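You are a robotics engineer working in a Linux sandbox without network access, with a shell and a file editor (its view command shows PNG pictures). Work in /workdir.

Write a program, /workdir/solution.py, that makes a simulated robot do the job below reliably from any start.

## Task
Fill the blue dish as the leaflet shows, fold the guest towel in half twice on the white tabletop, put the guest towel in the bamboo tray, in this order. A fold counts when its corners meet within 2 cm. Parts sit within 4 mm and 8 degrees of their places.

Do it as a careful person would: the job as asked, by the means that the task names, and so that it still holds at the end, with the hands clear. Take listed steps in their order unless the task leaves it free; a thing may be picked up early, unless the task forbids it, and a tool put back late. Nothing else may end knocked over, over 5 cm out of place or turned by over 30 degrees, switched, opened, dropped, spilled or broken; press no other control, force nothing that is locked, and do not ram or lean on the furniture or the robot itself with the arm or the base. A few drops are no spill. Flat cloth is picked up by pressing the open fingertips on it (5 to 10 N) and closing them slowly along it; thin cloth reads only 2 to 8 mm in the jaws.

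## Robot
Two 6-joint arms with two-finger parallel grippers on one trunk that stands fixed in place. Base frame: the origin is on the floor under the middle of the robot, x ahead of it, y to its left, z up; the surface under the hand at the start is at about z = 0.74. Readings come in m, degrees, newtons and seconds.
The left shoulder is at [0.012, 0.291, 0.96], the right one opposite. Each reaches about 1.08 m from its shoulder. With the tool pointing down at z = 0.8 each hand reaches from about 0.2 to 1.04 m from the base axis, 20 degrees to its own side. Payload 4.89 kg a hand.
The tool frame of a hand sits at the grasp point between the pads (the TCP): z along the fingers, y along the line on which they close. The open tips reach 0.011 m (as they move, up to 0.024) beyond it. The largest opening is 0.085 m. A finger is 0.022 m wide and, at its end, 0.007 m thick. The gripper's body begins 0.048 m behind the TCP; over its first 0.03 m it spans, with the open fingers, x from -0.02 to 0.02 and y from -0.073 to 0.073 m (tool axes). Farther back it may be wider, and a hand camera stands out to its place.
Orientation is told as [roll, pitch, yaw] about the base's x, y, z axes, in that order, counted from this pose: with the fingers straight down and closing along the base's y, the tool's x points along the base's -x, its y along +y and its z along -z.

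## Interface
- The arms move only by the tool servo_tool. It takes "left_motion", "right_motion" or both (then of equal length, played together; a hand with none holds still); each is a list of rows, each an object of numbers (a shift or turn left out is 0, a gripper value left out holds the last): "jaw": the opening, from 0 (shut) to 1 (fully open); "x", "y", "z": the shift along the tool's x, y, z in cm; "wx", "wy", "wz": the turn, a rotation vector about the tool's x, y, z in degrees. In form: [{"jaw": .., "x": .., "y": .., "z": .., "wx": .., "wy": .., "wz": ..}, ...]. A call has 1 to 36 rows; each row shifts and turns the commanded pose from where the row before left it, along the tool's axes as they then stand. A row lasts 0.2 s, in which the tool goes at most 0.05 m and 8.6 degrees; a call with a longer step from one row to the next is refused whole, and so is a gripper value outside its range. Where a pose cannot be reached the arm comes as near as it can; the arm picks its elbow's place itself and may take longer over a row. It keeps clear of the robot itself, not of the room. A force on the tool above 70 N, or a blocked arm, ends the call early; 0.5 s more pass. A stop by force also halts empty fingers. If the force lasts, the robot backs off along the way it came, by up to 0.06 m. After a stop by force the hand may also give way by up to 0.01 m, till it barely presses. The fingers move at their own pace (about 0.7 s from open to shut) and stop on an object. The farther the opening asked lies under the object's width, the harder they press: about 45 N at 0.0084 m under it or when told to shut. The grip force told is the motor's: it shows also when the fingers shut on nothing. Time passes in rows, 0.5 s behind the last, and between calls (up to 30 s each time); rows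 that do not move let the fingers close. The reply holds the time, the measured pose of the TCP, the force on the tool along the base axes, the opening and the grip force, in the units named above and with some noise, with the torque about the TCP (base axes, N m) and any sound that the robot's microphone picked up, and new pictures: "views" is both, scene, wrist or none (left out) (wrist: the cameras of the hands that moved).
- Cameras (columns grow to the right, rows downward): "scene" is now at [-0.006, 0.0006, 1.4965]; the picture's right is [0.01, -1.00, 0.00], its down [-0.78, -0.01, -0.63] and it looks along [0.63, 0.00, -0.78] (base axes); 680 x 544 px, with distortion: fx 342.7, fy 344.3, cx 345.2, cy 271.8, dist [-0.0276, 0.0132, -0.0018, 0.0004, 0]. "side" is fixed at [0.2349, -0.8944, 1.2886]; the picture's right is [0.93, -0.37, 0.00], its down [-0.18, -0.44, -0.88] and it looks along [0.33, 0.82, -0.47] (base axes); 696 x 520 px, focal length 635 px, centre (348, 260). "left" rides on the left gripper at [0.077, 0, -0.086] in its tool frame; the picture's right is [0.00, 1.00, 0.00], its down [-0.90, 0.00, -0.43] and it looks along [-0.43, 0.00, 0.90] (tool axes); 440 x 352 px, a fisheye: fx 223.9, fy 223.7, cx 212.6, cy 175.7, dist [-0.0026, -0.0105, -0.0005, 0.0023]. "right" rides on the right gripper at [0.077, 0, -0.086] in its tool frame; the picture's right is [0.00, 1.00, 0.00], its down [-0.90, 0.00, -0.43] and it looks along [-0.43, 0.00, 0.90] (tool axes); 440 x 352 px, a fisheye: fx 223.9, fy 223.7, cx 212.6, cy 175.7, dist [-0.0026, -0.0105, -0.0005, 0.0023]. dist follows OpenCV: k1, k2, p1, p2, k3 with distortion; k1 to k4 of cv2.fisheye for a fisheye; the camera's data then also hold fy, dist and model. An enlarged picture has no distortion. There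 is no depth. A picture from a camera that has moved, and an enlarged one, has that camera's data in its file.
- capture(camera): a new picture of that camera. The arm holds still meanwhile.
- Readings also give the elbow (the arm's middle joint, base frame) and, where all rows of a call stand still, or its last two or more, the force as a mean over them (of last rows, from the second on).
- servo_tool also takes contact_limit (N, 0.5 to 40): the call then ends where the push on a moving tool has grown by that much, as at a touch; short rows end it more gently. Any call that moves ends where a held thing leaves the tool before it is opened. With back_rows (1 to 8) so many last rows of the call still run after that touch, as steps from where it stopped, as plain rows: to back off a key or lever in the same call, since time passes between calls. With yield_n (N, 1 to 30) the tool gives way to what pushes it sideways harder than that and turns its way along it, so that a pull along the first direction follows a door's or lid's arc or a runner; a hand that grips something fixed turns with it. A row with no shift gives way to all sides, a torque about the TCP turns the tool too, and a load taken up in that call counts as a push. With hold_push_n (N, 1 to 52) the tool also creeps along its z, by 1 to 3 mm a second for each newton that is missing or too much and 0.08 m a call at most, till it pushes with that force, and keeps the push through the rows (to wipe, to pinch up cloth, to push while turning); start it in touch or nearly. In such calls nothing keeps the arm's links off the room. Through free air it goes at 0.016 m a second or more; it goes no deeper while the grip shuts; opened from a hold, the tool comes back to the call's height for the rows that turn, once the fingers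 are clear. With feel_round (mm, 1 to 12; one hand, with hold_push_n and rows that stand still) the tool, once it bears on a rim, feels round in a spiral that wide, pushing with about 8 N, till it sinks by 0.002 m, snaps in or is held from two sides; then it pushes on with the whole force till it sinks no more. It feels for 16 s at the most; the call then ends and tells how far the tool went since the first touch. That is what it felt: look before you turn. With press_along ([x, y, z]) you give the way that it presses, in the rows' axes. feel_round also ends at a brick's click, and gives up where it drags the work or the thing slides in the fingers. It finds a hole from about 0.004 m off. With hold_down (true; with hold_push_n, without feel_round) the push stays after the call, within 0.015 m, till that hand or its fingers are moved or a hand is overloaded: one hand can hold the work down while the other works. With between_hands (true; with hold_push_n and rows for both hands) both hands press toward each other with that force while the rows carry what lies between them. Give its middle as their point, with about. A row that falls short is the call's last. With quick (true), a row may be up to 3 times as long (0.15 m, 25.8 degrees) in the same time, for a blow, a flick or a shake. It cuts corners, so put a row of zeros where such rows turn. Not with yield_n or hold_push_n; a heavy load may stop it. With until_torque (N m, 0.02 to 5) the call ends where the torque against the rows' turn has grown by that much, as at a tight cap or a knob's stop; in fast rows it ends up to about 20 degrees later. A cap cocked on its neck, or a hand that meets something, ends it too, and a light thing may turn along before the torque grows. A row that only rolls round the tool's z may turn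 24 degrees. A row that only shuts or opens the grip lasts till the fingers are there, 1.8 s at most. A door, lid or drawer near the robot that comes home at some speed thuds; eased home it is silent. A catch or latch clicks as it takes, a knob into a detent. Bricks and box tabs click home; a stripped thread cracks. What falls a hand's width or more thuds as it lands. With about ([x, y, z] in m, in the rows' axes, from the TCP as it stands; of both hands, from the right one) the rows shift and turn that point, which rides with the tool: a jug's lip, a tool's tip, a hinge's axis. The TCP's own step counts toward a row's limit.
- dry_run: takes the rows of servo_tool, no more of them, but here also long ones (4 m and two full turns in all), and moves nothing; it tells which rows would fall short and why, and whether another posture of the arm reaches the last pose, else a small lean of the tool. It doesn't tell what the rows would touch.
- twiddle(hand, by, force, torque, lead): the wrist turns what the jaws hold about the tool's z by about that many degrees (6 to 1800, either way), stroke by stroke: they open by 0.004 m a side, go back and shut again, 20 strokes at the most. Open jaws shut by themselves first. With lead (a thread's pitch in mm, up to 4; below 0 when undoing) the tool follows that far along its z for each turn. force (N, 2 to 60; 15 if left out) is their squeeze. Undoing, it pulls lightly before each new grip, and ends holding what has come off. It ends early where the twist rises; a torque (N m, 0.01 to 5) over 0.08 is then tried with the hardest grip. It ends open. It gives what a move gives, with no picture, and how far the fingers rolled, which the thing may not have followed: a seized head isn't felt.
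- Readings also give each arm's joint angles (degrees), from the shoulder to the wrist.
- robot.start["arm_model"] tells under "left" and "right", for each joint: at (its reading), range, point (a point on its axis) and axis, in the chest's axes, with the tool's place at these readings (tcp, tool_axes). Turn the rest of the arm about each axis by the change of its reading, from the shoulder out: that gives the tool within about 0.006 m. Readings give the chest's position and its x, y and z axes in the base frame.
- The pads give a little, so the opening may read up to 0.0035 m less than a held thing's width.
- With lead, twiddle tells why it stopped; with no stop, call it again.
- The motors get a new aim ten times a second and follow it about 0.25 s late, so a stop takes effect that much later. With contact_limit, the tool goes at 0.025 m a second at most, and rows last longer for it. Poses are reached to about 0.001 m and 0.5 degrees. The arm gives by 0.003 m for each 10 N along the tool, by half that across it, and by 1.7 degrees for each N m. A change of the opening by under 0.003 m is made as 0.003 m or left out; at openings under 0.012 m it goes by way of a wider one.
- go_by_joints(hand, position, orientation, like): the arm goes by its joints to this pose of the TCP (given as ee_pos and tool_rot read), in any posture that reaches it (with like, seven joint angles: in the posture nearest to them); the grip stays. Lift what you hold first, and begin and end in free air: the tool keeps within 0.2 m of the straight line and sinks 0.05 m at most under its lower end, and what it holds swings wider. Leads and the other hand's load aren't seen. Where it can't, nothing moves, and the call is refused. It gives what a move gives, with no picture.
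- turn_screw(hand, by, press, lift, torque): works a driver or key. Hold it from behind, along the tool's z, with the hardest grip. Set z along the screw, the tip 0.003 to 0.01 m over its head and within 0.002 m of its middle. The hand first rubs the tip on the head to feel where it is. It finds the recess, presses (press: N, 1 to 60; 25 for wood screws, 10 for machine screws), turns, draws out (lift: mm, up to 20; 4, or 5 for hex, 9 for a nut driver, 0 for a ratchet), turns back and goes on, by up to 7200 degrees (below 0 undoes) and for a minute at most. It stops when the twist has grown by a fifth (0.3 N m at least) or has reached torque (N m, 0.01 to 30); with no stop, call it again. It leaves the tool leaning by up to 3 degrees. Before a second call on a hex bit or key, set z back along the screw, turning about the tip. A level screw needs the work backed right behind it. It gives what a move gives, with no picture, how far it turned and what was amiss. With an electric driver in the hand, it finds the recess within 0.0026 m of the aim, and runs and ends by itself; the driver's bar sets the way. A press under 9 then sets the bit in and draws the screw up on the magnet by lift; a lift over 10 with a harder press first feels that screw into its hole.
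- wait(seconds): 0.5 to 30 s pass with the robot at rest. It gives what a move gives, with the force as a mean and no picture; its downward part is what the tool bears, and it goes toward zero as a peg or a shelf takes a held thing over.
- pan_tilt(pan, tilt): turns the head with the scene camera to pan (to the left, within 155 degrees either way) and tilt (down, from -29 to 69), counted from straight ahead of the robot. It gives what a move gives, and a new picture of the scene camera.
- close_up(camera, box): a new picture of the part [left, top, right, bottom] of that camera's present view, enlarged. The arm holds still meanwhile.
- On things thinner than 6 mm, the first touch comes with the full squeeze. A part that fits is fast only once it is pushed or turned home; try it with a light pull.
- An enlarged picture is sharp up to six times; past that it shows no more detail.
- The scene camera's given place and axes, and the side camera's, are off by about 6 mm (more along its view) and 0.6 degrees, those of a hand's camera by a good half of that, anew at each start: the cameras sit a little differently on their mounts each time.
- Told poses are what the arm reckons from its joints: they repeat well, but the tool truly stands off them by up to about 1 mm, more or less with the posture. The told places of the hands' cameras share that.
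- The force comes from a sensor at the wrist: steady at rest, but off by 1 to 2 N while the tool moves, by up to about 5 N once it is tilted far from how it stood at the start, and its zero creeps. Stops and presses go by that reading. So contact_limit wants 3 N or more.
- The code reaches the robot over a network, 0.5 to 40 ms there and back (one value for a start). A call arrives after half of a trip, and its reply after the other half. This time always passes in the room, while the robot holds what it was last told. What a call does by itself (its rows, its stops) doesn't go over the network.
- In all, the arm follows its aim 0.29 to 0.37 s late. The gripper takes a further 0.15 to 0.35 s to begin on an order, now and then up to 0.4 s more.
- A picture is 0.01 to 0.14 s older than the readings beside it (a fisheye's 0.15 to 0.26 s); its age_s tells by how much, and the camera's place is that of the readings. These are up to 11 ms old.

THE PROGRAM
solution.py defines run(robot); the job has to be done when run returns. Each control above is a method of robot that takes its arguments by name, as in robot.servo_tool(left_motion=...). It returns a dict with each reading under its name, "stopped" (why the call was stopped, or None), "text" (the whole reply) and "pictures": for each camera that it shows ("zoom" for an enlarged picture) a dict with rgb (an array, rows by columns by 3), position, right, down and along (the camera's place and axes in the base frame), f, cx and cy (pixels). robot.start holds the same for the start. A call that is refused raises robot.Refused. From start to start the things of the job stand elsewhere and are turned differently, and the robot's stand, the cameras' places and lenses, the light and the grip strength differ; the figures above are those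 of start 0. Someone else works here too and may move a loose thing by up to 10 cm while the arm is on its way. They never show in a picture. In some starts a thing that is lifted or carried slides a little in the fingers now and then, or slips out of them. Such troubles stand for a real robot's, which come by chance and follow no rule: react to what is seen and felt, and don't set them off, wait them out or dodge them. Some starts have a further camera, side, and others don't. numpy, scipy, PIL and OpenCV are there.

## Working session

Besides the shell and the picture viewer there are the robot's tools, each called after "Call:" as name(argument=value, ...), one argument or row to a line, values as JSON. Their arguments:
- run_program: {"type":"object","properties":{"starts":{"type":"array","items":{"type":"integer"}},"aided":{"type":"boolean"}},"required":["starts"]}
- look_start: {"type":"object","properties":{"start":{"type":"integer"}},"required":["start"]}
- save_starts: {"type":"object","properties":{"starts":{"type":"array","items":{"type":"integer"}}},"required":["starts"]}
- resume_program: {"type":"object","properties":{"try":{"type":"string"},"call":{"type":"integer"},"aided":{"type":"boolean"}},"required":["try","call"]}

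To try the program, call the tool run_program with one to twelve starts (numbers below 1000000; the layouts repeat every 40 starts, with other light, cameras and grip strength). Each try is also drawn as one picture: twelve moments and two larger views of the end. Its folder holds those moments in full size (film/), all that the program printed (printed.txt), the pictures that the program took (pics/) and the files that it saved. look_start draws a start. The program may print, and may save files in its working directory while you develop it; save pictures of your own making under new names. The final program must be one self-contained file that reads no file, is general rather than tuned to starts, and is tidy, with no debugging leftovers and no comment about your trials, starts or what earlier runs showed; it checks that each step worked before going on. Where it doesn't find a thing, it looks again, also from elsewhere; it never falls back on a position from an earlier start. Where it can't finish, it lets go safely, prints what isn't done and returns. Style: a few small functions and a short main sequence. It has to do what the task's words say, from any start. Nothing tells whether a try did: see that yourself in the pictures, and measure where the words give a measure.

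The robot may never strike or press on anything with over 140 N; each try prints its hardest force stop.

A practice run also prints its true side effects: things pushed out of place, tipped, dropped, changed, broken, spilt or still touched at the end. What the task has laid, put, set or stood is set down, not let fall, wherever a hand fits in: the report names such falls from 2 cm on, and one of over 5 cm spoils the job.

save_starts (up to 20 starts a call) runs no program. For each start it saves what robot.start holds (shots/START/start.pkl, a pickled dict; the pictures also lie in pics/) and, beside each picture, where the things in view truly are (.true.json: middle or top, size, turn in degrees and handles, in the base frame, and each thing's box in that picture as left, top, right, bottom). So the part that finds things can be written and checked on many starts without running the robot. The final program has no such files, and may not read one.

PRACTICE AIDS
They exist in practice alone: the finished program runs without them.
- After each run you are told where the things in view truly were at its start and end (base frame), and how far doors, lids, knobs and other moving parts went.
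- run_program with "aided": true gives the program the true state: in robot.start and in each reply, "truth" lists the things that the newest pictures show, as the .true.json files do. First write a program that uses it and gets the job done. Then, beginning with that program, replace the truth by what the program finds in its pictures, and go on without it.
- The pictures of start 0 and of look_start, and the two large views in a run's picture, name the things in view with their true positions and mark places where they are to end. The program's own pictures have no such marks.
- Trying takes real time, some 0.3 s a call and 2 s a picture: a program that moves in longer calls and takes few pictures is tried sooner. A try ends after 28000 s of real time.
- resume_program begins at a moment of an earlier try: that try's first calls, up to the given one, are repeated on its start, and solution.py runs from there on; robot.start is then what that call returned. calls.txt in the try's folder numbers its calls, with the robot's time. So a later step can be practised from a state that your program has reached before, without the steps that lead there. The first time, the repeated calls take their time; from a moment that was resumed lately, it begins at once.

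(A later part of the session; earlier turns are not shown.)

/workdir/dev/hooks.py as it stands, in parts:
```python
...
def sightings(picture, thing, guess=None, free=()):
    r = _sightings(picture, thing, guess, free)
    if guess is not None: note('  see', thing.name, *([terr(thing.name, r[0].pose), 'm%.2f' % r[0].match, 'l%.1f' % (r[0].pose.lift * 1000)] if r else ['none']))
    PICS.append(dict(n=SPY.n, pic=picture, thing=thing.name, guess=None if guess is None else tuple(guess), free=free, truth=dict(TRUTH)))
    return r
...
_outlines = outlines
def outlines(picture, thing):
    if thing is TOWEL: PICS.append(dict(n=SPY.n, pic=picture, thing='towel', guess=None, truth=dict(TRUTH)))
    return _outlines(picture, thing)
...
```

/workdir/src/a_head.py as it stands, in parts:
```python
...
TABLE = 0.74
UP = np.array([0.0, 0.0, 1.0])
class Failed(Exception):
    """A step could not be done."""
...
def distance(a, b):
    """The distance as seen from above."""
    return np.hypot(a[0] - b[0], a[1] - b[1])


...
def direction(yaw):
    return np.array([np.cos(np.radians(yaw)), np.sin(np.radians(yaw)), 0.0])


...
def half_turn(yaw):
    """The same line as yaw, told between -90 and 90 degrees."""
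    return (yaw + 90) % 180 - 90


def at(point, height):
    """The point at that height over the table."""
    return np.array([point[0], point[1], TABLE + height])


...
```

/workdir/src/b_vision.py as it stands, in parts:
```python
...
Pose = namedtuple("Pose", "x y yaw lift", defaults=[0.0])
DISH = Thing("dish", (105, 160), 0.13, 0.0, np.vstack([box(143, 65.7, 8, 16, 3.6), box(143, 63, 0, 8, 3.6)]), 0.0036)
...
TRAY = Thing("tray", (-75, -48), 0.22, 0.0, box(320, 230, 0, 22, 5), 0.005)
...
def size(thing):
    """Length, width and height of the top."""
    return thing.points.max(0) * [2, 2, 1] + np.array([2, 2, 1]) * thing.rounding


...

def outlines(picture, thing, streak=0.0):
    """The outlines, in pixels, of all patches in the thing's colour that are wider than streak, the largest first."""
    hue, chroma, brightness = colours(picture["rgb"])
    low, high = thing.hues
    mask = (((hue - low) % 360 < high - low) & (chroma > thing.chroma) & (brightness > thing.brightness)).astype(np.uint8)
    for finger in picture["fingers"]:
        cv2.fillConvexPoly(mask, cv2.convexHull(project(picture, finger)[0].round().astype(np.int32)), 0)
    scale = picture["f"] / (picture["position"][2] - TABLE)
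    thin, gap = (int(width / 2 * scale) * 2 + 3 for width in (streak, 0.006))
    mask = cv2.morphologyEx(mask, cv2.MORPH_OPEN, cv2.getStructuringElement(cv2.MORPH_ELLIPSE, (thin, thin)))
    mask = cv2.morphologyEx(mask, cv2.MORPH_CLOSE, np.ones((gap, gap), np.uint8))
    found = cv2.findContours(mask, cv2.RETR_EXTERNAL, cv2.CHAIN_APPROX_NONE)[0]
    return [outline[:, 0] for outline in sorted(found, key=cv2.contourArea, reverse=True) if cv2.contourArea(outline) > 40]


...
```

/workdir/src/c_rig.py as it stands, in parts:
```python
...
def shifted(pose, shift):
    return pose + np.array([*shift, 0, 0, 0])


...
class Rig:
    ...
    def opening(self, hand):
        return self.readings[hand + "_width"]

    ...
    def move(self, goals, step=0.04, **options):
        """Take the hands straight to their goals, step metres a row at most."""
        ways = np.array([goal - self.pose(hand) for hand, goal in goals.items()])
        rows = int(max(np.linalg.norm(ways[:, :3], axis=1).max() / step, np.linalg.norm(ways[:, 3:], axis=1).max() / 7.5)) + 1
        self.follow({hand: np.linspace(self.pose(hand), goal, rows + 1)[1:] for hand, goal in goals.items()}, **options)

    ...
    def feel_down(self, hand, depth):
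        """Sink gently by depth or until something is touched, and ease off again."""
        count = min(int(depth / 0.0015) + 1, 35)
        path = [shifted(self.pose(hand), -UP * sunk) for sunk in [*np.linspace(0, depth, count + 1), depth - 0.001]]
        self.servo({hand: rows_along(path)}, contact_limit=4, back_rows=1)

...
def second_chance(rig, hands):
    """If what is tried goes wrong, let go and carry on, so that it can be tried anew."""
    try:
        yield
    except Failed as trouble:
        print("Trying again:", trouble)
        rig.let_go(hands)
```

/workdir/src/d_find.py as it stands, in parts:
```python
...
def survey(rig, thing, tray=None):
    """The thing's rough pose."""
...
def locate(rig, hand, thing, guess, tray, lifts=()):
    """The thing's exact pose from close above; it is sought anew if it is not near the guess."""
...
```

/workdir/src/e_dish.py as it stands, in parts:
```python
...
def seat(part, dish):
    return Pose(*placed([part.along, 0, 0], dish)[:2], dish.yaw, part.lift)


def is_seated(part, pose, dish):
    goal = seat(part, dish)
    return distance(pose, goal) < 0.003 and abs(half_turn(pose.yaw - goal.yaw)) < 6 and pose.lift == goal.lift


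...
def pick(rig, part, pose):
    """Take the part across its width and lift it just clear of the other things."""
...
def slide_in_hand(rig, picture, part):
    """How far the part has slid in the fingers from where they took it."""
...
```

```bash
cd /workdir; cat src/c_rig.py src/d_find.py src/e_dish.py
```

```text
# ---------------------------------------------------------------- arms

# A hand's pose is [x, y, z, yaw, lean x, lean y]: the fingers point down and, by lean degrees, along x and y.
HANDS = ("left", "right")
ARM_BASES = {"left": (0.06, 0.42), "right": (0.06, -0.42)}
PARKED = {"left": [0.42, 0.62, 1.1, 0, 0, 0], "right": [0.42, -0.62, 1.1, 0, 0, 0]}
WRIST_REACH = 0.905
HAND_LENGTH = 0.26
OPEN = 0.085


def tool_axes(pose):
    return turn(np.cross([*pose[4:], 0], UP)) @ turn(UP * pose[3]) @ np.diag([-1.0, 1.0, -1.0])


def hand_pose(readings, hand):
    axes = Rotation.from_euler("xyz", readings[hand + "_tool_rot"], degrees=True).as_matrix()
    lean = -axes[:2, 2] / max(np.hypot(*axes[:2, 2]), 1e-9) * np.degrees(np.arccos(min(axes[2, 2], 1)))
    yaw = heading(turn(np.cross(UP, [*lean, 0])) @ axes[:, 0])
    return np.array([*readings[hand + "_ee_pos"], yaw, *lean])


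def finger_length(opening):
    """How far the fingertips stand out beyond the TCP."""
    return np.interp(opening, [0, 0.02, 0.04, 0.055, 0.07, OPEN], [0.0236, 0.024, 0.0222, 0.0198, 0.0161, 0.0106])


def aim(hand, tips, yaw, opening, lean=(0, 0)):
    """The hand's pose with its fingertips there, leaning further if the arm's reach demands it."""
    lean = np.array(lean[:2], float)
    outward = tips[:2] - tool_axes([0, 0, 0, 0, *lean])[:2, 2] * HAND_LENGTH - ARM_BASES[hand]
    lean += unit(outward) * np.degrees(max(0, np.linalg.norm(outward) - WRIST_REACH) / HAND_LENGTH)
    pose = np.array([*tips, yaw, *lean])
    return shifted(pose, -tool_axes(pose)[:, 2] * finger_length(opening))


def shifted(pose, shift):
    return pose + np.array([*shift, 0, 0, 0])


def rows_along(poses):
    """The rows of servo_tool that lead from the first pose through the others."""
    rows = []
    for here, there in zip(poses, poses[1:]):
        axes = tool_axes(here)
        twist = Rotation.from_matrix(axes.T @ tool_axes(there)).as_rotvec(degrees=True)
        rows.append(dict(zip(("x", "y", "z", "wx", "wy", "wz"), map(float, [*(there - here)[:3] @ axes * 100, *twist]))))
    return rows


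class Rig:
    """The robot with its newest readings and what it has learnt about its cameras."""

    def __init__(self, robot):
        self.robot = robot
        self.readings = dict(robot.start)
        self.mount_errors = {camera: np.zeros(6) for camera in (*HANDS, "scene")}

    def pose(self, hand):
        return hand_pose(self.readings, hand)

    def opening(self, hand):
        return self.readings[hand + "_width"]

    def tips(self, hand):
        pose = self.pose(hand)
        return pose[:3] + tool_axes(pose)[:, 2] * finger_length(self.opening(hand))

    def fingers(self, hand):
        """The corners of a box round each finger."""
        pose, opening = self.pose(hand), self.opening(hand)
        finger = box(26, 16, -30, 1000 * finger_length(opening))
        return [(finger + [0, side * (opening / 2 + 0.008), 0]) @ tool_axes(pose).T + pose[:3] for side in (-1, 1)]

    def call(self, control, **arguments):
        try:
            return getattr(self.robot, control)(**arguments)
        except self.robot.Refused as refusal:
            raise Failed(f"{control} was refused: {refusal}") from None

    def servo(self, rows, **options):
        """Play the rows of each hand; a stop that was not asked for is a failure."""
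        for first in range(0, len(next(iter(rows.values()))), 36):
            reply = self.call("servo_tool", **{hand + "_motion": rows[hand][first:first + 36] for hand in rows}, **options)
            self.readings.update(reply)
            if reply["stopped"] and "contact_limit" not in options:
                raise Failed(reply["stopped"])

    def follow(self, paths, **options):
        self.servo({hand: rows_along([self.pose(hand), *path]) + [{}] for hand, path in paths.items()}, **options)

    def move(self, goals, step=0.04, **options):
        """Take the hands straight to their goals, step metres a row at most."""
        ways = np.array([goal - self.pose(hand) for hand, goal in goals.items()])
        rows = int(max(np.linalg.norm(ways[:, :3], axis=1).max() / step, np.linalg.norm(ways[:, 3:], axis=1).max() / 7.5)) + 1
        self.follow({hand: np.linspace(self.pose(hand), goal, rows + 1)[1:] for hand, goal in goals.items()}, **options)

    def shift(self, hands, shift, step=0.02, **options):
        self.move({hand: shifted(self.pose(hand), shift) for hand in hands}, step, **options)

    def feel_down(self, hand, depth):
        """Sink gently by depth or until something is touched, and ease off again."""
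        count = min(int(depth / 0.0015) + 1, 35)
        path = [shifted(self.pose(hand), -UP * sunk) for sunk in [*np.linspace(0, depth, count + 1), depth - 0.001]]
        self.servo({hand: rows_along(path)}, contact_limit=4, back_rows=1)

    def grip(self, hands, opening, rows=1):
        self.servo({hand: [{"jaw": float(width / OPEN)} for width in np.linspace(self.opening(hand), opening, rows + 1)[1:].clip(0, OPEN)]
                    + [{}] for hand in hands})

    def rise(self, hands, height):
        for hand in hands:
            if self.tips(hand)[2] < TABLE + height - 0.005:
                self.shift([hand], UP * (TABLE + height - self.tips(hand)[2]))

    def park(self, hands=HANDS):
        self.rise(hands, 0.12)
        self.move({hand: np.array(PARKED[hand], float) for hand in hands})

    def let_go(self, hands):
        """Set down whatever the hands may hold, open them and lift them clear."""
        for hand in hands:
            if self.readings[hand + "_gripper_force"] > 5 and self.opening(hand) > 0.002:
                self.feel_down(hand, max(self.tips(hand)[2] - TABLE - 0.02, 0.001))
        for hand in hands:
            self.grip([hand], self.opening(hand) + 0.014)
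            self.rise([hand], 0.11)
        self.grip(hands, OPEN)

    def look(self, camera, centre, radius):
        """An enlarged picture of a round patch of the table."""
        lens = self.robot.start["pictures"][camera]
        rim = centre + np.array([direction(yaw) for yaw in range(0, 360, 15)]) * radius
        if camera in HANDS:
            then, now = hand_pose(self.robot.start, camera), self.pose(camera)
            rim = (rim - now[:3]) @ tool_axes(now) @ tool_axes(then).T + then[:3]
        x, y, z = np.array([lens["right"], lens["down"], lens["along"]]) @ (rim - lens["position"]).T
        spread = np.arctan2(np.hypot(x, y), z) / np.hypot(x, y) if camera in HANDS else 1 / np.maximum(z, 0.01)
        pixels = (np.array([x, y]).T * spread[:, None] * lens["f"] + [lens["cx"], lens["cy"]]).clip(0, lens["rgb"].shape[1::-1])
        reply = self.call("close_up", camera=camera, box=[int(edge) for edge in (*pixels.min(0), *pixels.max(0))])
        fingers = self.fingers(camera) if camera in HANDS else []
        return corrected(dict(reply["pictures"]["zoom"], fingers=fingers), self.mount_errors[camera])



@contextmanager
def second_chance(rig, hands):
    """If what is tried goes wrong, let go and carry on, so that it can be tried anew."""
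    try:
        yield
    except Failed as trouble:
        print("Trying again:", trouble)
        rig.let_go(hands)

# ---------------------------------------------------------------- finding things

def in_row(pose, tray):
    """Whether a pose lies in one row with the tray, as the things of the job do. The leaflet's pictures stand behind."""
    return abs(pose.x - tray.x) < 0.25 and -1.03 < pose.y - tray.y < 0.25


def overviews(rig, tray=None):
    """Pictures of the table: from the head with the arms out of the way, then from each hand held high."""
    rig.park()
    yield rig.look("scene", at((tray.x + 0.1, tray.y - 0.4), 0), 0.66) if tray else rig.look("scene", at((0.8, 0), 0), 0.9)
    for hand, y in (("right", -0.25), ("right", -0.45), ("left", 0.1), ("left", 0.4)):
        rig.move({hand: aim(hand, at((0.7, y), 0.34), 0, OPEN)})
        picture = rig.look(hand, at((0.7, y), 0), 0.35)
        rig.park([hand])
        yield picture


def survey(rig, thing, tray=None):
    """The thing's rough pose."""
    for picture in overviews(rig, tray):
        for pose, match, _ in sightings(picture, thing):
            if match > 0.55 and (in_row(pose, tray) if tray else pose.x > 0.3):
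                return pose
    raise Failed(f"the {thing.name} is not to be seen")


def hover(rig, hand, thing, pose, yaw):
    """Hold the open hand over the thing and take a picture of it."""
    length = size(thing)[0]
    rig.move({hand: aim(hand, at(pose, max(0.11, 0.75 * length)), yaw, OPEN)})
    return rig.look(hand, at(pose, pose.lift + 0.01), length / 2 + max(0.04, 0.22 * length))


def best_sighting(picture, thing, guess, tray, lifts=()):
    return next((seen for seen in sightings(picture, thing, guess, lifts) if seen.match > 0.3 and in_row(seen.pose, tray)), None)


def locate(rig, hand, thing, guess, tray, lifts=()):
    """The thing's exact pose from close above; it is sought anew if it is not near the guess."""
    for attempt in range(6):
        seen = best_sighting(hover(rig, hand, thing, guess, half_turn(guess.yaw)), thing, guess, tray, lifts)
        if seen and seen.match > 0.5 and distance(seen.pose, guess) < 0.012:
            return seen.pose
        guess = seen.pose if seen and attempt != 2 else survey(rig, thing, tray)
    raise Failed(f"the {thing.name} cannot be made out")


def calibrate(rig, hand, thing, guess, tray):
    """Learn how the hand's camera sits on its mount by viewing a thing from three sides; returns the thing's pose."""
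    for _ in range(3):
        views = []
        for yaw in (0, -80, 80):
            picture = hover(rig, hand, thing, guess, yaw)
            seen = best_sighting(picture, thing, guess, tray)
            if seen:
                views.append((picture, seen.hull))
                guess = seen.pose
        if len(views) < 3:
            guess = survey(rig, thing, tray)
            continue
        error, rest = mount_error(views, thing, guess)
        if rest < 1.2:
            rig.mount_errors[hand] = error
            return locate(rig, hand, thing, guess, tray)
    raise Failed(f"the views of the {thing.name} do not agree")


# ---------------------------------------------------------------- the dish

# In the leaflet's order: where each part sits along the dish and over the table, and how deep the fingers take it.
Part = namedtuple("Part", "thing along lift depth")
PARTS = (Part(DRAINER, -0.0234, 0.005, 0.0085), Part(SOAP, -0.0234, 0.022, 0.016), Part(BRUSH, 0.0484, 0.005, 0.013))
CARRY_LIFT = 0.048


def seat(part, dish):
    return Pose(*placed([part.along, 0, 0], dish)[:2], dish.yaw, part.lift)


def is_seated(part, pose, dish):
    goal = seat(part, dish)
    return distance(pose, goal) < 0.003 and abs(half_turn(pose.yaw - goal.yaw)) < 6 and pose.lift == goal.lift


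def holding(part, pose):
    """The right hand's pose when it holds the part in that pose."""
    _, width, height = size(part.thing)
    return aim("right", at(pose, pose.lift + height - part.depth), half_turn(pose.yaw), width)


def pick(rig, part, pose):
    """Take the part across its width and lift it just clear of the other things."""
    _, width, height = size(part.thing)
    goal = holding(part, pose)
    rig.grip(["right"], width + 0.012)
    rig.move({"right": shifted(goal, UP * 0.04)})
    rig.move({"right": shifted(goal, UP * (part.depth + 0.001))}, 0.015)
    rig.feel_down("right", rig.pose("right")[2] - goal[2] + 0.001)
    if rig.tips("right")[2] > TABLE + pose.lift + height - 0.002:
        raise Failed(f"the fingers do not get down beside the {part.thing.name}")
    rig.grip(["right"], width - 0.010, rows=4)
    if abs(rig.opening("right") - width) > 0.004:
        raise Failed(f"the {part.thing.name} is not in the fingers")
    rig.shift(["right"], UP * (CARRY_LIFT - pose.lift), 0.012)


def slide_in_hand(rig, picture, part):
    """How far the part has slid in the fingers from where they took it."""
    _, width, height = size(part.thing)
    tips, yaw = rig.tips("right"), rig.pose("right")[3]
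    meant = Pose(*tips[:2], yaw, tips[2] - TABLE + part.depth - height)
    seen = [seen.pose for seen in sightings(picture, part.thing, meant, [meant.lift]) if distance(seen.pose, meant) < 0.03]
    if not seen or abs(rig.opening("right") - width) > 0.004:
        raise Failed(f"the {part.thing.name} has slipped out")
    along = (at(seen[0], 0) - tips) @ direction(yaw)
    return direction(yaw) * along * (abs(along) > 0.002) + UP * (seen[0].lift - meant.lift)


def line_up(rig, part, dish, tray):
    """Bring the held part over its seat, by sight of both; returns its slide in the hand and the dish's pose."""
    for _ in range(4):
        goal = seat(part, dish)
        rig.move({"right": holding(part, goal._replace(lift=CARRY_LIFT))}, 0.025)
        picture = rig.look("right", at(goal, 0.02) - direction(half_turn(dish.yaw)) * 0.03, 0.115)
        slide = slide_in_hand(rig, picture, part)
        seen = best_sighting(picture, DISH, dish, tray)
        if not seen:
            break
        if distance(seen.pose, dish) < 0.004 and abs(seen.pose.yaw - dish.yaw) < 3:
            return slide, dish
        dish = seen.pose
    raise Failed("the dish is not where it was")


def set_down(rig, part, dish, tray):
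    """Lower the held part onto its seat, anew if it lands on the rim, and let go."""
    for _ in range(3):
        slide, dish = line_up(rig, part, dish, tray)
        goal = shifted(holding(part, seat(part, dish)), -slide)
        rig.move({"right": shifted(goal, UP * 0.03)}, 0.01)
        rig.move({"right": shifted(goal, UP * 0.015)}, 0.008)
        rig.feel_down("right", 0.017)
        if rig.pose("right")[2] < goal[2] + 0.008:
            break
    rig.grip(["right"], rig.opening("right") + 0.010, rows=3)
    rig.shift(["right"], UP * 0.04, 0.01)
    rig.grip(["right"], OPEN)


def put_in_dish(rig, part, dish, tray):
    """Put one part in its place and check it there; returns the dish's pose."""
    pose = survey(rig, part.thing, tray)
    for tries_left in range(6, -1, -1):
        dish = locate(rig, "right", DISH, dish, tray)
        pose = locate(rig, "right", part.thing, pose, tray, (0.0, part.lift))
        if is_seated(part, pose, dish):
            return dish
        if tries_left:
            with second_chance(rig, ["right"]):
                pick(rig, part, pose)
                set_down(rig, part, dish, tray)
            pose = Pose(*rig.tips("right")[:2], rig.pose("right")[3], part.lift)
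    raise Failed(f"the {part.thing.name} is not in its place")


def fill_dish(rig, tray):
    dish = calibrate(rig, "right", DISH, survey(rig, DISH, tray), tray)
    if divider_side(hover(rig, "right", DISH, dish, half_turn(dish.yaw)), dish) < 0:
        dish = dish._replace(yaw=dish.yaw + 180)
    # The soap sits loose on the drainer, so it is checked once more at the end.
    for part in (*PARTS, PARTS[1]):
        dish = put_in_dish(rig, part, dish, tray)
```

```bash
cd /workdir; cat src/f_towel.py src/g_main.py; cat dev/hooks.py; cat tmp/build.sh
```

```text
# ---------------------------------------------------------------- the towel

# The towel as seen from above. A corner is named by its side and its end, 1 standing for left and for far.
Cloth = namedtuple("Cloth", "outline middle left ahead extent")
SIDE = {"left": 1, "right": -1}
LAYER = 0.005
# The outline's extent along left and ahead after 0, 1 and 2 folds, and how far off it is when corners just fail to meet.
SHAPES = (((0.431, 0.292), (0.03, 0.03)), ((0.434, 0.147), (0.02, 0.012)), ((0.218, 0.144), (0.013, 0.02)))


def towel_outline(rig, hand, centre, radius, height):
    picture = rig.look(hand, at(centre, 0), radius)
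    found = outlines(picture, TOWEL)
    if not found:
        raise Failed("the towel is not where it was")
    return on_level(picture, found[0], height) * [1, 1, 0]


def cloth(outline):
    middle, _, yaw = cv2.minAreaRect(outline[:, :2].astype(np.float32))
    ahead = direction((yaw + 45) % 90 - 45)
    left = np.cross(UP, ahead)
    return Cloth(outline, np.array([*middle, 0]), left, ahead, np.ptp([outline @ left, outline @ ahead], axis=1))


def survey_towel(rig, tray):
    for picture in overviews(rig, tray):
        for outline in outlines(picture, TOWEL):
            towel = cloth(on_level(picture, outline, LAYER))
            if 0.01 < towel.extent.prod() < 0.2 and in_row(Pose(*towel.middle), tray):
                return towel
    raise Failed("the towel is not to be seen")


def view_towel(rig, tray):
    """The towel as the left hand's camera sees it from high above its middle."""
    towel = survey_towel(rig, tray)
    for _ in range(3):
        centre = towel.middle
        rig.move({"left": aim("left", at(centre, 0.3), 0, OPEN)})
        towel = cloth(towel_outline(rig, "left", centre, 0.3, LAYER * (2 if towel.extent[0] < 0.3 else 1)))
        if distance(towel.middle, centre) < 0.04:
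            break
    return towel


def folds_in(towel):
    for folds, (extent, tolerance) in enumerate(SHAPES):
        if (np.abs(towel.extent - extent) < tolerance).all():
            return folds
    raise Failed("the towel lies neither flat nor neatly folded")


def corner(towel, side, end):
    return towel.outline[np.argmax(towel.outline @ (side * towel.left + end * towel.ahead))]


def corner_shift(rig, hand, towel, side, end):
    """How far a corner lies from where it was seen before."""
    before = corner(towel, side, end)
    return corner(towel._replace(outline=towel_outline(rig, hand, before, 0.05, LAYER)), side, end) - before


def come_down(rig, spots, yaws, opening, height, lean=(0, 0)):
    """Bring the fingertips, so far apart, to just over the cloth."""
    rig.move({hand: aim(hand, at(spots[hand], height + 0.07), yaws[hand], opening, lean) for hand in spots})
    rig.grip(spots, opening)
    rig.move({hand: aim(hand, at(spots[hand], height + 0.003), yaws[hand], opening, lean) for hand in spots}, 0.005, contact_limit=10)


def check_hold(rig, hands):
    if min(rig.opening(hand) for hand in hands) < 0.0022:
        raise Failed("the towel is not in the fingers")


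def pinch(rig, hands, opening):
    """Press the open fingertips on the cloth and close them slowly along it."""
    rows = [{}] * 4 + [{"jaw": float(width / OPEN)} for width in np.linspace(opening, 0, 10)] + [{}] * 3
    rig.servo({hand: rows for hand in hands}, hold_push_n=7)
    check_hold(rig, hands)


def pinch_left_edge(rig, towel, share, layers, opening, lean):
    """Pinch all layers, that share of the way along the left edge: one finger goes down beside them, one on top."""
    spot = corner(towel, 1, -1) * (1 - share) + corner(towel, 1, 1) * share
    beside = towel.outline[np.abs((towel.outline - spot) @ towel.ahead) < 0.012]
    spot += towel.left * (((beside - spot) @ towel.left).max() + 0.005 - opening / 2)
    come_down(rig, {"left": spot}, {"left": heading(towel.ahead)}, opening, LAYER * (layers + 1) / 2 + 0.002, -towel.left * lean)
    if np.linalg.norm(corner_shift(rig, "left", towel, 1, -1)) > 0.006 * layers:
        raise Failed("the towel has moved")
    pinch(rig, ["left"], opening)


def arch(rig, hand, start, end, height, angles):
    """Poses along half an ellipse from start to end; past its top the wrist leans ahead of the fingers."""
    back = unit((start - end) * [1, 1, 0])
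    poses = []
    for angle in angles:
        tips = start + (end - start) * (1 - np.cos(np.radians(angle))) / 2 + UP * height * np.sin(np.radians(angle))
        poses.append(aim(hand, tips, rig.pose(hand)[3], 0, back * max(0, angle - 90) / 2))
    return poses


def release(rig, hands, opening, onward):
    """Open the fingers and draw them off the edge, so that what was pinched up rolls out flat."""
    rig.grip(hands, opening)
    rig.shift(hands, onward * 0.07, 0.008)
    rig.shift(hands, UP * 0.06)
    rig.grip(hands, OPEN)


def square_up(rig, towel, tray):
    """Draw the towel by its near corners to a place beside the tray where both hands reach it; False if it lies there."""
    spots = {hand: corner(towel, side, -1) + towel.ahead * 0.04 - side * towel.left * 0.03 for hand, side in SIDE.items()}
    left_x, right_x = (min(spots[hand][0], max(tray.x - 0.13, 0.51)) for hand in HANDS)
    left_y = tray.y - size(TRAY)[1] / 2 - 0.062
    right_y = left_y - np.sqrt(distance(*spots.values()) ** 2 - (left_x - right_x) ** 2)
    goals = {"left": np.array([left_x, left_y, 0]), "right": np.array([right_x, right_y, 0])}
    if max(distance(goals[hand], spots[hand]) for hand in HANDS) < 0.015:
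        return False
    twist = heading(goals["left"] - goals["right"]) - heading(spots["left"] - spots["right"])
    come_down(rig, spots, {hand: heading(-side * towel.left) for hand, side in SIDE.items()}, 0.04, LAYER)
    ways = {hand: np.array([*(goals[hand] - spots[hand]), twist, 0, 0]) for hand in HANDS}
    shares = [0] * 4 + list(np.linspace(0, 1, 20))
    rig.follow({hand: [rig.pose(hand) + ways[hand] * share for share in shares] for hand in HANDS}, hold_push_n=5)
    rig.shift(HANDS, UP * 0.06)
    rig.grip(HANDS, OPEN)
    return True


def first_fold(rig, towel):
    """Lay the far edge on the near one, with a hand at each corner."""
    spots = {hand: corner(towel, side, 1) - towel.ahead * 0.015 - side * towel.left * 0.024 for hand, side in SIDE.items()}
    come_down(rig, spots, {hand: heading(-side * towel.left) for hand, side in SIDE.items()}, 0.04, LAYER)
    if max(np.linalg.norm(corner_shift(rig, hand, towel, side, 1)) for hand, side in SIDE.items()) > 0.008:
        raise Failed("the towel has moved")
    pinch(rig, HANDS, 0.04)
    starts = {hand: at(rig.tips(hand), LAYER) for hand in HANDS}
    ends = {}
    for hand, side in SIDE.items():
        # The left corner stays a little short sideways: it gains that much on the inside of the second fold.
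        near, far = corner(towel, side, -1), corner(towel, side, 1)
        sideways = (far - near) @ towel.left * (0.5 + 0.3 * side) - 0.024 * side
        ends[hand] = at(near + towel.ahead * (0.066 - 0.006 * side) + towel.left * sideways, 0.022)

    def swing(angles):
        rig.follow({hand: arch(rig, hand, starts[hand], ends[hand], 0.085, angles) for hand in HANDS})
        check_hold(rig, HANDS)

    try:
        swing(range(9, 91, 9))
        for hand, side in SIDE.items():
            ends[hand] += towel.ahead * np.clip(corner_shift(rig, hand, towel, side, -1) @ towel.ahead - 0.015, -0.015, 0.015)
        swing(range(99, 181, 9))
    except Failed:
        for angle in (90, 45, 9):
            rig.move({hand: arch(rig, hand, starts[hand], ends[hand], 0.085, [angle])[0] for hand in HANDS}, 0.02)
        raise
    release(rig, HANDS, 0.021, -towel.ahead)


def second_fold(rig, towel):
    """Lift the left end, which draws the strip away from the dish, and lay it on the right end where that then lies."""
    pinch_left_edge(rig, towel, 0.36, 2, 0.045, 8)
    start, yaw = rig.tips("left"), rig.pose("left")[3]
    across = (start - corner(towel, 1, -1)) @ towel.ahead
    rig.move({"left": aim("left", at(start + towel.left * 0.03, 0.2), yaw, 0)}, 0.012)
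    rig.move({"left": aim("left", at(start - towel.left * 0.06, 0.14), yaw, 0)}, 0.012)
    check_hold(rig, ["left"])
    top = rig.tips("left")
    lying = towel._replace(outline=towel_outline(rig, "left", top - towel.left * 0.21, 0.11, LAYER))
    near, far = corner(lying, -1, -1), corner(lying, -1, 1)
    if not (0.1 < distance(near, far) < 0.18 and (top - near) @ towel.left > 0.12):
        raise Failed("the towel's right end is not to be seen")
    end = at(near + unit(far - near) * across + towel.left * 0.065, 0.03)
    rig.follow({"left": arch(rig, "left", at(2 * top - end, LAYER), end, top[2] - TABLE - 0.017, range(96, 181, 6))})
    release(rig, ["left"], 0.025, -towel.left)


def draw_into_tray(rig, towel, tray):
    """Take the towel by its last crease and draw it over the rim. The wrist trails, which keeps the layers even."""
    pinch_left_edge(rig, towel, 0.5, 4, 0.05, 25)
    left = direction(tray.yaw + 90)
    goal = at(tray, 0) + left * (towel.extent[0] - 0.155)
    rig.move({"left": aim("left", at(rig.tips("left") - towel.left * 0.005, 0.055), rig.pose("left")[3], 0, towel.left * 17)}, 0.008)
    for short, height, lean in ((0.09, 0.055, 17), (0.0, 0.045, 17), (-0.003, 0.035, -40)):
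        rig.move({"left": aim("left", at(goal - left * short, height), tray.yaw, 0, left * lean)}, 0.012)
        check_hold(rig, ["left"])
    rig.grip(["left"], 0.04, rows=3)
    rig.shift(["left"], -tool_axes(rig.pose("left"))[:, 2] * 0.08, 0.01)
    rig.grip(["left"], OPEN)


def is_in_tray(towel, tray):
    offsets = (towel.outline - at(tray, 0)) @ turn(UP * tray.yaw)
    return (np.abs(offsets[:, :2]) < size(TRAY)[:2] / 2 + 0.003).all()


def fold_towel(rig, tray):
    tray = calibrate(rig, "left", TRAY, survey(rig, TRAY), tray)
    for tries_left in range(9, -1, -1):
        towel = view_towel(rig, tray)
        folds = folds_in(towel)
        if folds == 2:
            return
        if tries_left:
            with second_chance(rig, HANDS):
                if folds == 1:
                    second_fold(rig, towel)
                elif tries_left < 5 or not square_up(rig, towel, tray):
                    first_fold(rig, towel)
    raise Failed("the towel is not folded twice")


def put_in_tray(rig, tray):
    for tries_left in range(4, -1, -1):
        rig.park()
        tray = locate(rig, "left", TRAY, tray, tray)
        towel = view_towel(rig, tray)
        if folds_in(towel) == 2 and is_in_tray(towel, tray):
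            return
        if not tries_left or corner(towel, 1, -1)[1] > tray.y + 0.08:
            break
        with second_chance(rig, ["left"]):
            draw_into_tray(rig, towel, tray)
    raise Failed("the towel does not lie in the tray")


# ---------------------------------------------------------------- the job

def run(robot):
    rig = Rig(robot)
    to_do = {"fill the dish": fill_dish, "fold the towel twice": fold_towel, "put the towel in the tray": put_in_tray}
    try:
        tray = survey(rig, TRAY)
        for name, step in list(to_do.items()):
            step(rig, tray)
            del to_do[name]
    except Failed as trouble:
        print(f"Stopped: {trouble}. Not done: {', '.join(to_do)}.")
    for hand in HANDS:
        with suppress(Failed):
            rig.let_go([hand])
            rig.park([hand])

import pickle, functools
np.set_printoptions(precision=3, suppress=True, linewidth=200)
LOG = []
NAMES = {'dish': 'guest dish', 'drainer': 'slatted drainer', 'soap': 'guest soap', 'nailbrush': 'guest nailbrush', 'tray': 'bamboo tray', 'towel': 'guest towel'}
TRUTH = {}
class Spy:
    def __init__(s, robot):
        s._r = robot; s.start = robot.start; s.Refused = robot.Refused; s.n = 0; s.t = 0
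        for t in robot.start.get('truth', []): TRUTH[t['name']] = t
    def __getattr__(s, name):
        f = getattr(s._r, name)
        def g(**k):
            r = f(**k); s.n += 1; s.t = r.get('time_s', s.t)
            for t in r.get('truth', []) or []: TRUTH[t['name']] = t
            if r.get('stopped'): note('  stop', r['stopped'][:90])
            return r
        return g
def note(*a):
    LOG.append(' '.join(map(str, ('#%d' % SPY.n, 't%.0f' % SPY.t) + a)))
def terr(name, p):
    t = TRUTH.get(NAMES[name])
    if not t: return '(%.4f %.4f %.1f l%.1f)' % (p.x, p.y, p.yaw, p.lift * 1000)
    c = t.get('centre', t.get('top'))
    return 'err(%.1f %.1f %.1f l%.1f)' % ((p.x - c[0]) * 1000, (p.y - c[1]) * 1000, half_turn(p.yaw - t['yaw']), p.lift * 1000 - (t['foot_top_z'][0] - TABLE) * 1000 if 'foot_top_z' in t else 0)
PICS = []
_sightings = sightings
def sightings(picture, thing, guess=None, free=()):
    r = _sightings(picture, thing, guess, free)
    if guess is not None: note('  see', thing.name, *([terr(thing.name, r[0].pose), 'm%.2f' % r[0].match, 'l%.1f' % (r[0].pose.lift * 1000)] if r else ['none']))
    PICS.append(dict(n=SPY.n, pic=picture, thing=thing.name, guess=None if guess is None else tuple(guess), free=free, truth=dict(TRUTH)))
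    return r
def wrap(name):
    f = globals()[name]
    def g(rig, *a, **k):
        note(name, 'begin')
        try: r = f(rig, *a, **k)
        except Failed as e: note(name, 'FAILED', e); raise
        note(name, 'end', 'R', rig.pose('right')[:3], 'w %.1f %.1f' % (rig.opening('left') * 1000, rig.opening('right') * 1000))
        return r
    globals()[name] = g
for _n in ['pick', 'set_down', 'pinch']:
    if _n in globals(): wrap(_n)
_outlines = outlines
def outlines(picture, thing):
    if thing is TOWEL: PICS.append(dict(n=SPY.n, pic=picture, thing='towel', guess=None, truth=dict(TRUTH)))
    return _outlines(picture, thing)
def towel_truth(rig, tag, zoom=None):
    t = TRUTH.get('guest towel')
    if zoom and t:
        c = np.array(t['own_corners']).mean(0) if zoom == 1 else np.array(t.get('centre'))
        lens = rig.robot.start['pictures'].get('side')
        if lens:
            u, v = project(lens, np.array(t['centre']))[0]; h = 130
            r = rig.robot.close_up(camera='side', box=[int(max(0, u - h)), int(max(0, v - h * .75)), int(min(696, u + h)), int(min(520, v + h * .75))])
            PICS.append(dict(n=SPY.n, pic=dict(r['pictures']['zoom'], fingers=[]), thing=None, tag=tag, guess=None)); t = TRUTH.get('guest towel')
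    if not t: return
    C = np.array(t['own_corners']) * 1000
    if np.linalg.norm(C[0] - C[1]) > 300:
        u = unit((C[0] - C[1]) * [1, 1, 0]); M = np.array([u, np.cross(u, UP), UP])
        note('TOWEL', tag, 'C0', C[0], 'C1', C[1], '3-0', (M @ (C[3] - C[0])).round(), '2-1', (M @ (C[2] - C[1])).round(), 'top', t['top_z'])
    else:
        a = heading(np.array(t['centre']) * 1000 - C.mean(0)) + 33.5; u = direction(a); M = np.array([u, np.cross(u, UP), UP])
        note('TOWEL', tag, 'C1', C[1], *[(M @ (C[k] - C[1])).round() for k in (2, 3, 0)], 'spread %.1f' % max(distance(a, b) for a in C for b in C), '3d %.1f' % max(np.linalg.norm(a - b) for a in C for b in C), 'top', t['top_z'], t['lies_open'], t['centre'], 'dir %.0f' % a)
def snap(rig, tag, hand='left'):
    lens = rig.robot.start['pictures'].get('side')
    if lens:
        (u, v), d = project(lens, rig.tips(hand)); h = 0.1 * lens['f'] / d
        r = rig.robot.close_up(camera='side', box=[int(max(0, u - h)), int(max(0, v - h * .6)), int(min(696, u + h)), int(min(520, v + h * .9))])
        PICS.append(dict(n=SPY.n, pic=dict(r['pictures']['zoom'], fingers=[]), thing=None, tag=tag, guess=None))
    towel_truth(rig, tag)
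_fd = Rig.feel_down
def fd(self, hand, depth):
    z = self.tips(hand)[2]; _fd(self, hand, depth)
    note('  felt %.1f of %.1f, tips %.1f' % ((z - self.tips(hand)[2]) * 1000, depth * 1000, (self.tips(hand)[2] - TABLE) * 1000), self.readings[hand + '_force'])
Rig.feel_down = fd
_vt = view_towel
def view_towel(rig, tray):
    t = _vt(rig, tray)
    try: f = folds_in(t)
    except Failed: f = 9
    note('extent', t.extent, 'folds', f, 'in tray', is_in_tray(t, tray))
    towel_truth(rig, 'tray' if distance(t.middle, tray) < 0.1 else 'fold%d' % f, 2)
    return t
_cs = corner_shift
def corner_shift(rig, hand, towel, side, end):
    r = _cs(rig, hand, towel, side, end); note('  corner shift', hand, side, end, r * 1000); return r
_print = print
def print(*a): note('PRINT', *a); _print(*a)
_run = run
def run(robot):
    global SPY, VARIANT
    import os
    VARIANT = int(os.getcwd().split('start')[-1].split('_')[0])
    SPY = Spy(robot)
    try: (main if 'main' in globals() else _run)(SPY)
    finally:
        open('log.txt', 'w').write('\n'.join(LOG) + '\n'); pickle.dump(PICS, open('pics.pkl', 'wb'))
cd /workdir; cat src/*.py "$@" dev/hooks.py > solution.py; python3 -c "exec(open('/workdir/solution.py').read())"
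```

```bash
cd /workdir; python3 - <<'EOF'
import re
p='src/e_dish.py'; s=open(p).read()
s=s.replace('''def is_seated(part, pose, dish):
    goal = seat(part, dish)
    return distance(pose, goal) < 0.003 and abs(half_turn(pose.yaw - goal.yaw)) < 6 and pose.lift == goal.lift
''','''def is_seated(part, seen, dish):
    pose, goal = seen.pose, seat(part, dish)
    return seen.match > 0.6 and pose.lift == goal.lift and distance(pose, goal) < 0.003 and abs(half_turn(pose.yaw - goal.yaw)) < 6
''')
s=s.replace('''    rig.move({"right": shifted(goal, UP * 0.04)})
    rig.move({"right": shifted(goal, UP * (part.depth + 0.001))}, 0.015)
    rig.feel_down("right", rig.pose("right")[2] - goal[2] + 0.001)
''','''    rig.move({"right": shifted(goal, UP * 0.045)})
    rig.feel_down("right", 0.046)
''')
old=s[s.index('def slide_in_hand'):s.index('def line_up')]
new='''def slide_in_hand(rig, picture, part):
    """How far the part is seen to have slid in the fingers from where they took it."""
    _, width, height = size(part.thing)
    if abs(rig.opening("right") - width) > 0.004:
        raise Failed(f"the {part.thing.name} has slipped out")
    tips, yaw = rig.tips("right"), rig.pose("right")[3]
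    meant = Pose(*tips[:2], yaw, tips[2] - TABLE + part.depth - height)
    for pose, match, _ in sightings(picture, part.thing, meant, [meant.lift]):
        along, sunk = (at(pose, 0) - tips) @ direction(yaw), meant.lift - pose.lift
        if match > 0.5 and distance(pose, meant) < 0.03 and abs(pose.yaw - yaw) < 15 and -0.005 < sunk < 0.02:
            return direction(yaw) * along * (abs(along) > 0.002) - UP * max(sunk, 0)
    return np.zeros(3)


'''
s=s.replace(old,new)
s=s.replace('''        rig.move({"right": shifted(goal, UP * 0.03)}, 0.01)
        rig.move({"right": shifted(goal, UP * 0.015)}, 0.008)
        rig.feel_down("right", 0.017)
''','''        depth = rig.pose("right")[2] - goal[2]
        rig.move({"right": shifted(goal, UP * depth)}, 0.01)
        rig.feel_down("right", depth + 0.003)
''')
s=s.replace('''        dish = locate(rig, "right", DISH, dish, tray)
        pose = locate(rig, "right", part.thing, pose, tray, (0.0, part.lift))
        if is_seated(part, pose, dish):
            return dish
        if tries_left:
            with second_chance(rig, ["right"]):
                pick(rig, part, pose)
''','''        dish = locate(rig, "right", DISH, dish, tray).pose
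        seen = locate(rig, "right", part.thing, pose, tray, (0.0, part.lift))
        if is_seated(part, seen, dish):
            return dish
        if tries_left:
            with second_chance(rig, ["right"]):
                pick(rig, part, seen.pose)
''')
open(p,'w').write(s)
p='src/d_find.py'; s=open(p).read()
s=s.replace('''    """The thing's exact pose from close above; it is sought anew if it is not near the guess."""''','''    """The thing as seen from close above; it is sought anew if it is not near the guess."""''')
s=s.replace('''        if seen and seen.match > 0.5 and distance(seen.pose, guess) < 0.012:
            return seen.pose
        guess = seen.pose if seen and attempt != 2 else survey(rig, thing, tray)
''','''        if seen and distance(seen.pose, guess) < 0.012 and (seen.match > 0.5 or attempt > 3):
            return seen
        if seen:
            guess = seen.pose
        if not seen or attempt == 2:
            with suppress(Failed):
                guess = survey(rig, thing, tray)
''')
s=s.replace('return locate(rig, hand, thing, guess, tray)','return locate(rig, hand, thing, guess, tray).pose')
open(p,'w').write(s)
p='src/f_towel.py'; s=open(p).read()
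s=s.replace('tray = locate(rig, "left", TRAY, tray, tray)','tray = locate(rig, "left", TRAY, tray, tray).pose')
s=s.replace('towel.extent[0] - 0.155','towel.extent[0] - 0.152')
open(p,'w').write(s)
p='dev/hooks.py'; s=open(p).read()
s=s.replace('def outlines(picture, thing):','def outlines(picture, thing, streak=0.0):').replace('return _outlines(picture, thing)','return _outlines(picture, thing, streak)')
open(p,'w').write(s)
EOF
sh tmp/build.sh; cat tmp/t6.py; cat tmp/tv.py; grep -h "see" runs/016_start1[1268]/log.txt | head -80
```

```text
"""offline test of all recorded near sightings"""
import pickle,glob,sys,collections
from multiprocessing import Pool
for f in ['a_head','b_vision']: exec(open(f'/workdir/src/{f}.py').read())
TH={t.name:t for t in (DISH,DRAINER,SOAP,BRUSH,TRAY)}
NAMES = {'dish': 'guest dish', 'drainer': 'slatted drainer', 'soap': 'guest soap', 'nailbrush': 'guest nailbrush', 'tray': 'bamboo tray'}
SEAT={'drainer':.005,'soap':.022,'nailbrush':.005}
def one(d):
    out=[]
    for x in pickle.load(open(d+'/pics.pkl','rb')):
        if x['thing'] not in WANT or x['n']<20 or NAMES[x['thing']] not in x['truth']: continue
        t=x['truth'][NAMES[x['thing']]]; pic=x['pic']; pic.setdefault('fingers',[])
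        if 'foot_top_z' not in t: continue
        lift=t['foot_top_z'][0]-TABLE; th=TH[x['thing']]; c=t['centre']
        if x['guess'] is None: kind='survey'; r=[s for s in sightings(pic,th) if s.match>.55]; r=sorted(r,key=lambda s:distance(s.pose,c))
        else:
            g=Pose(*x['guess'])
            if distance(g,c)>.03 or abs(half_turn(g.yaw-t['yaw']))>40 and 0: continue
            held=lift>.03 and th is not DISH
            kind='held' if held else 'seated' if lift>.003 else 'table'
            if not held and g.lift>.03: g=g._replace(lift=SEAT.get(th.name,0))
            r=sightings(pic,th,g,[g.lift] if held else (0,SEAT[th.name]) if th.name in SEAT else ())
        h=colours(pic['rgb'])[0]; u,v=project(pic,at(c,lift+size(th)[2]))[0].astype(int)
        hue=float(h[v,u]) if 0<=u<h.shape[1] and 0<=v<h.shape[0] else np.nan
        e=(distance(r[0].pose,c)*1e3,abs(half_turn(r[0].pose.yaw-t['yaw'])),(r[0].pose.lift-lift)*1e3,r[0].match) if r else (99,99,99,0)
        kind+=' tilted'*(t.get('tilt',0)>3)
        out.append((th.name,kind,d[14:]+':%d'%x['n'],e,hue))
    return out
WANT=sys.argv[1].split(',')
if __name__=='__main__':
    ds=[d for r in sys.argv[2:] for d in glob.glob(f'/workdir/runs/{r}_start*')]
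    R=collections.defaultdict(list)
    for o in Pool().map(one,ds):
        for n,k,w,e,h in o: R[n,k].append((w,e,h))
    np.set_printoptions(precision=2,suppress=True)
    for key in sorted(R):
        E=np.array([e for _,e,_ in R[key]]); H=np.array([h for *_,h in R[key]])
        lim=(12,15,9) if key[1]=='survey' else (3,3,4.6)
        bad=[(w,np.round(e,1).tolist()) for w,e,_ in R[key] if (np.abs(e[:3])>lim).any() or e[3]<.5]
        print(key,len(E),'med',np.median(np.abs(E),0),'hue',np.nanpercentile(H,[0,5,50,95,100]).round(),'bad',len(bad),bad[:8] if key[1]!='survey' else [b[0] for b in bad[:5]])
"""tv.py RUN NVARIANTS tags.. : one line for each start, sorted by variant"""
import sys,glob,re
run,nv=sys.argv[1],int(sys.argv[2])
ds=sorted(glob.glob(f'/workdir/runs/{run}_start*'),key=lambda d:(int(d.split('start')[-1])%nv,int(d.split('start')[-1])))
for d in ds:
    L=open(d+'/log.txt').read().split('\n'); out=[d.split('start')[-1].rjust(2)]
    out.append('w'+'/'.join(l.split(' w ')[1].split()[0] for l in L if 'pinch end' in l))
    for t in sys.argv[3:]:
        for l in [l for l in L if f'TOWEL {t} ' in l][-1:]:
            v=[[int(float(x)) for x in g.split()] for g in re.findall(r'\[([-\d\. ]+)\]',l)]
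            if '3-0' in l: out.append(f'{t} {v[2][0]},{v[2][1]} {v[3][0]},{v[3][1]}')
            else: out.append(f"{t} "+' '.join(f'{a[0]},{a[1]}' for a in v[1:4])+f" z{v[0][2]-740}+{v[3][2]} S{l.split('spread ')[1].split()[0]}")
    out+=[l for l in L if 'PRINT' in l or ('stop' in l and 'touch' not in l and 'contact' not in l)]
    print(' | '.join(out))
#6 t8   see dish err(-6.9 2.2 0.8 l0.0) m0.70 l0.0
#8 t11   see dish err(0.3 6.1 0.3 l0.0) m0.68 l0.0
#10 t16   see dish err(-3.7 -6.6 0.3 l0.0) m0.69 l0.0
#12 t20   see dish err(-1.6 -0.4 0.2 l0.0) m0.98 l0.0
#19 t28   see dish err(-1.4 -0.4 0.4 l0.0) m0.98 l0.0
#21 t31   see drainer err(-1.4 0.8 0.2 l0.0) m0.98 l0.0
#29 t44   see drainer err(-1.7 0.1 0.2 l-0.2) m0.99 l46.8
#29 t44   see dish err(-0.7 -0.4 0.6 l0.0) m0.55 l0.0
#37 t57   see dish err(-1.6 -0.4 0.2 l0.0) m0.98 l0.0
#39 t58   see drainer err(-0.9 -0.2 -0.2 l-0.0) m0.94 l5.0
#44 t66   see dish err(-1.3 -0.8 0.3 l0.0) m0.98 l0.0
#46 t68   see soap err(-1.4 0.8 0.3 l0.0) m0.95 l0.0
#54 t82   see soap err(-2.3 -0.4 0.0 l1.6) m0.95 l48.6
#54 t82   see dish err(-1.1 -0.4 0.5 l0.0) m0.54 l0.0
#62 t95   see dish err(-1.5 -0.7 0.3 l0.0) m0.98 l0.0
#64 t96   see soap err(-0.6 0.5 0.7 l-0.0) m0.97 l22.0
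#69 t104   see dish err(-1.4 -0.4 0.3 l0.0) m0.98 l0.0
#71 t106   see nailbrush err(-0.5 0.0 -0.2 l0.0) m0.99 l0.0
#79 t120   see nailbrush err(-1.0 -0.4 0.6 l0.0) m0.96 l48.0
#79 t120   see dish err(-3.2 -0.8 0.5 l0.0) m0.63 l0.0
#87 t133   see dish err(-1.7 -0.4 0.3 l0.0) m0.78 l0.0
#89 t134   see nailbrush err(-1.0 0.3 0.2 l-0.0) m0.98 l5.0
#94 t142   see dish err(-1.1 -0.2 0.4 l0.0) m0.77 l0.0
#96 t143   see soap err(-1.2 0.2 0.4 l-0.0) m0.97 l22.0
#98 t144   see soap err(-0.9 -0.0 0.7 l-0.0) m0.96 l22.0
#103 t151   see tray err(-1.4 -1.8 89.6 l0.0) m0.86 l0.0
#105 t154   see tray err(-1.7 3.3 -89.8 l0.0) m0.82 l0.0
#107 t159   see tray err(2.5 -1.8 89.5 l0.0) m0.83 l0.0
#109 t162   see tray err(0.7 1.1 89.7 l0.0) m0.98 l0.0
#170 t288   see tray err(0.8 1.0 -90.0 l0.0) m0.96 l0.0
#172 t289   see tray err(0.7 0.9 89.7 l0.0) m0.98 l0.0
#193 t334   see tray err(1.0 1.5 89.8 l0.0) m0.98 l0.0
#6 t9   see dish err(-1.0 -2.2 -0.7 l0.0) m0.98 l0.0
#8 t12   see dish err(-2.2 -0.1 -0.4 l0.0) m0.97 l0.0
#10 t17   see dish err(0.7 -1.7 -0.5 l0.0) m0.93 l0.0
#12 t20   see dish err(-0.8 -0.3 -0.4 l0.0) m0.99 l0.0
#19 t29   see dish err(-0.3 -0.7 -0.5 l0.0) m0.99 l0.0
#21 t31   see drainer err(-0.3 -0.6 0.1 l0.0) m0.97 l0.0
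#23 t32   see drainer err(-0.6 -0.6 -0.0 l0.0) m0.98 l0.0
#31 t46   see drainer err(-1.0 0.1 -0.6 l1.0) m0.98 l48.0
#31 t46   see dish err(0.2 -0.9 -0.3 l0.0) m0.55 l0.0
#39 t58   see dish err(-0.9 -0.3 -0.5 l0.0) m0.99 l0.0
#41 t59   see drainer err(-1.7 -1.0 0.2 l-0.0) m0.94 l5.0
#46 t67   see dish err(-0.6 -0.7 -0.6 l0.0) m0.99 l0.0
#48 t69   see soap err(-0.2 -0.2 -0.7 l0.0) m0.88 l0.0
#50 t70   see soap err(-1.3 -0.1 -0.7 l0.0) m0.75 l0.0
#58 t84   see soap err(-0.3 0.0 0.0 l0.3) m0.95 l48.3
#58 t84   see dish err(0.7 -0.5 -0.6 l0.0) m0.54 l0.0
#66 t96   see dish err(-0.5 -0.5 -0.5 l0.0) m0.99 l0.0
#68 t97   see soap err(-0.9 -0.1 0.1 l-0.0) m0.97 l22.0
#73 t106   see dish err(-0.6 -0.4 -0.6 l0.0) m0.99 l0.0
#75 t109   see nailbrush err(0.3 -0.4 0.3 l0.0) m0.97 l0.0
#77 t110   see nailbrush err(-0.9 -0.9 0.4 l0.0) m0.97 l0.0
#85 t124   see nailbrush err(-0.1 -0.7 0.8 l-0.5) m0.94 l47.5
#85 t124   see dish err(-2.4 0.2 -0.4 l0.0) m0.63 l0.0
#93 t137   see dish err(-0.8 -0.1 -0.4 l0.0) m0.74 l0.0
#95 t138   see nailbrush err(0.3 -0.6 -0.3 l-0.0) m0.96 l5.0
#100 t146   see dish err(-0.5 -0.7 -0.3 l0.0) m0.74 l0.0
#102 t147   see soap err(-0.4 -0.2 0.2 l-0.0) m0.96 l22.0
#107 t154   see tray err(-6.3 -1.2 -89.9 l0.0) m0.87 l0.0
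#109 t157   see tray err(-1.6 6.2 -89.5 l0.0) m0.90 l0.0
#111 t162   see tray err(-0.1 -6.6 -90.0 l0.0) m0.86 l0.0
#113 t165   see tray err(0.2 0.6 -89.7 l0.0) m0.98 l0.0
#174 t291   see tray err(0.3 0.5 -89.7 l0.0) m0.98 l0.0
#195 t337   see tray err(1.1 0.3 -89.7 l0.0) m0.98 l0.0
#6 t8   see dish err(5.5 -0.7 0.8 l0.0) m0.95 l0.0
#8 t11   see dish err(0.2 -4.9 0.3 l0.0) m0.93 l0.0
#10 t17   see dish err(1.2 4.0 0.2 l0.0) m0.89 l0.0
#12 t21   see dish err(-0.1 -0.4 0.5 l0.0) m0.98 l0.0
#19 t30   see dish err(0.1 0.1 0.4 l0.0) m0.98 l0.0
#21 t32   see drainer err(-0.3 -0.9 0.4 l0.0) m0.98 l0.0
#29 t46   see drainer err(-1.1 0.4 0.8 l1.0) m0.98 l48.0
#29 t46   see dish err(0.8 -0.9 0.6 l0.0) m0.55 l0.0
#37 t59   see dish err(0.0 -0.3 0.5 l0.0) m0.99 l0.0
#39 t60   see drainer err(-0.6 0.4 0.9 l-0.0) m0.94 l5.0
#44 t68   see dish err(0.1 -0.2 0.5 l0.0) m0.98 l0.0
#46 t70   see soap err(-0.7 -0.0 0.1 l0.0) m0.96 l0.0
#58 t90   see dish err(-0.1 -0.3 0.5 l0.0) m0.99 l0.0
#60 t91   see soap err(-0.3 0.7 0.2 l0.0) m0.99 l0.0
#62 t93   see soap err(-0.6 -0.6 0.1 l0.0) m0.96 l0.0
```

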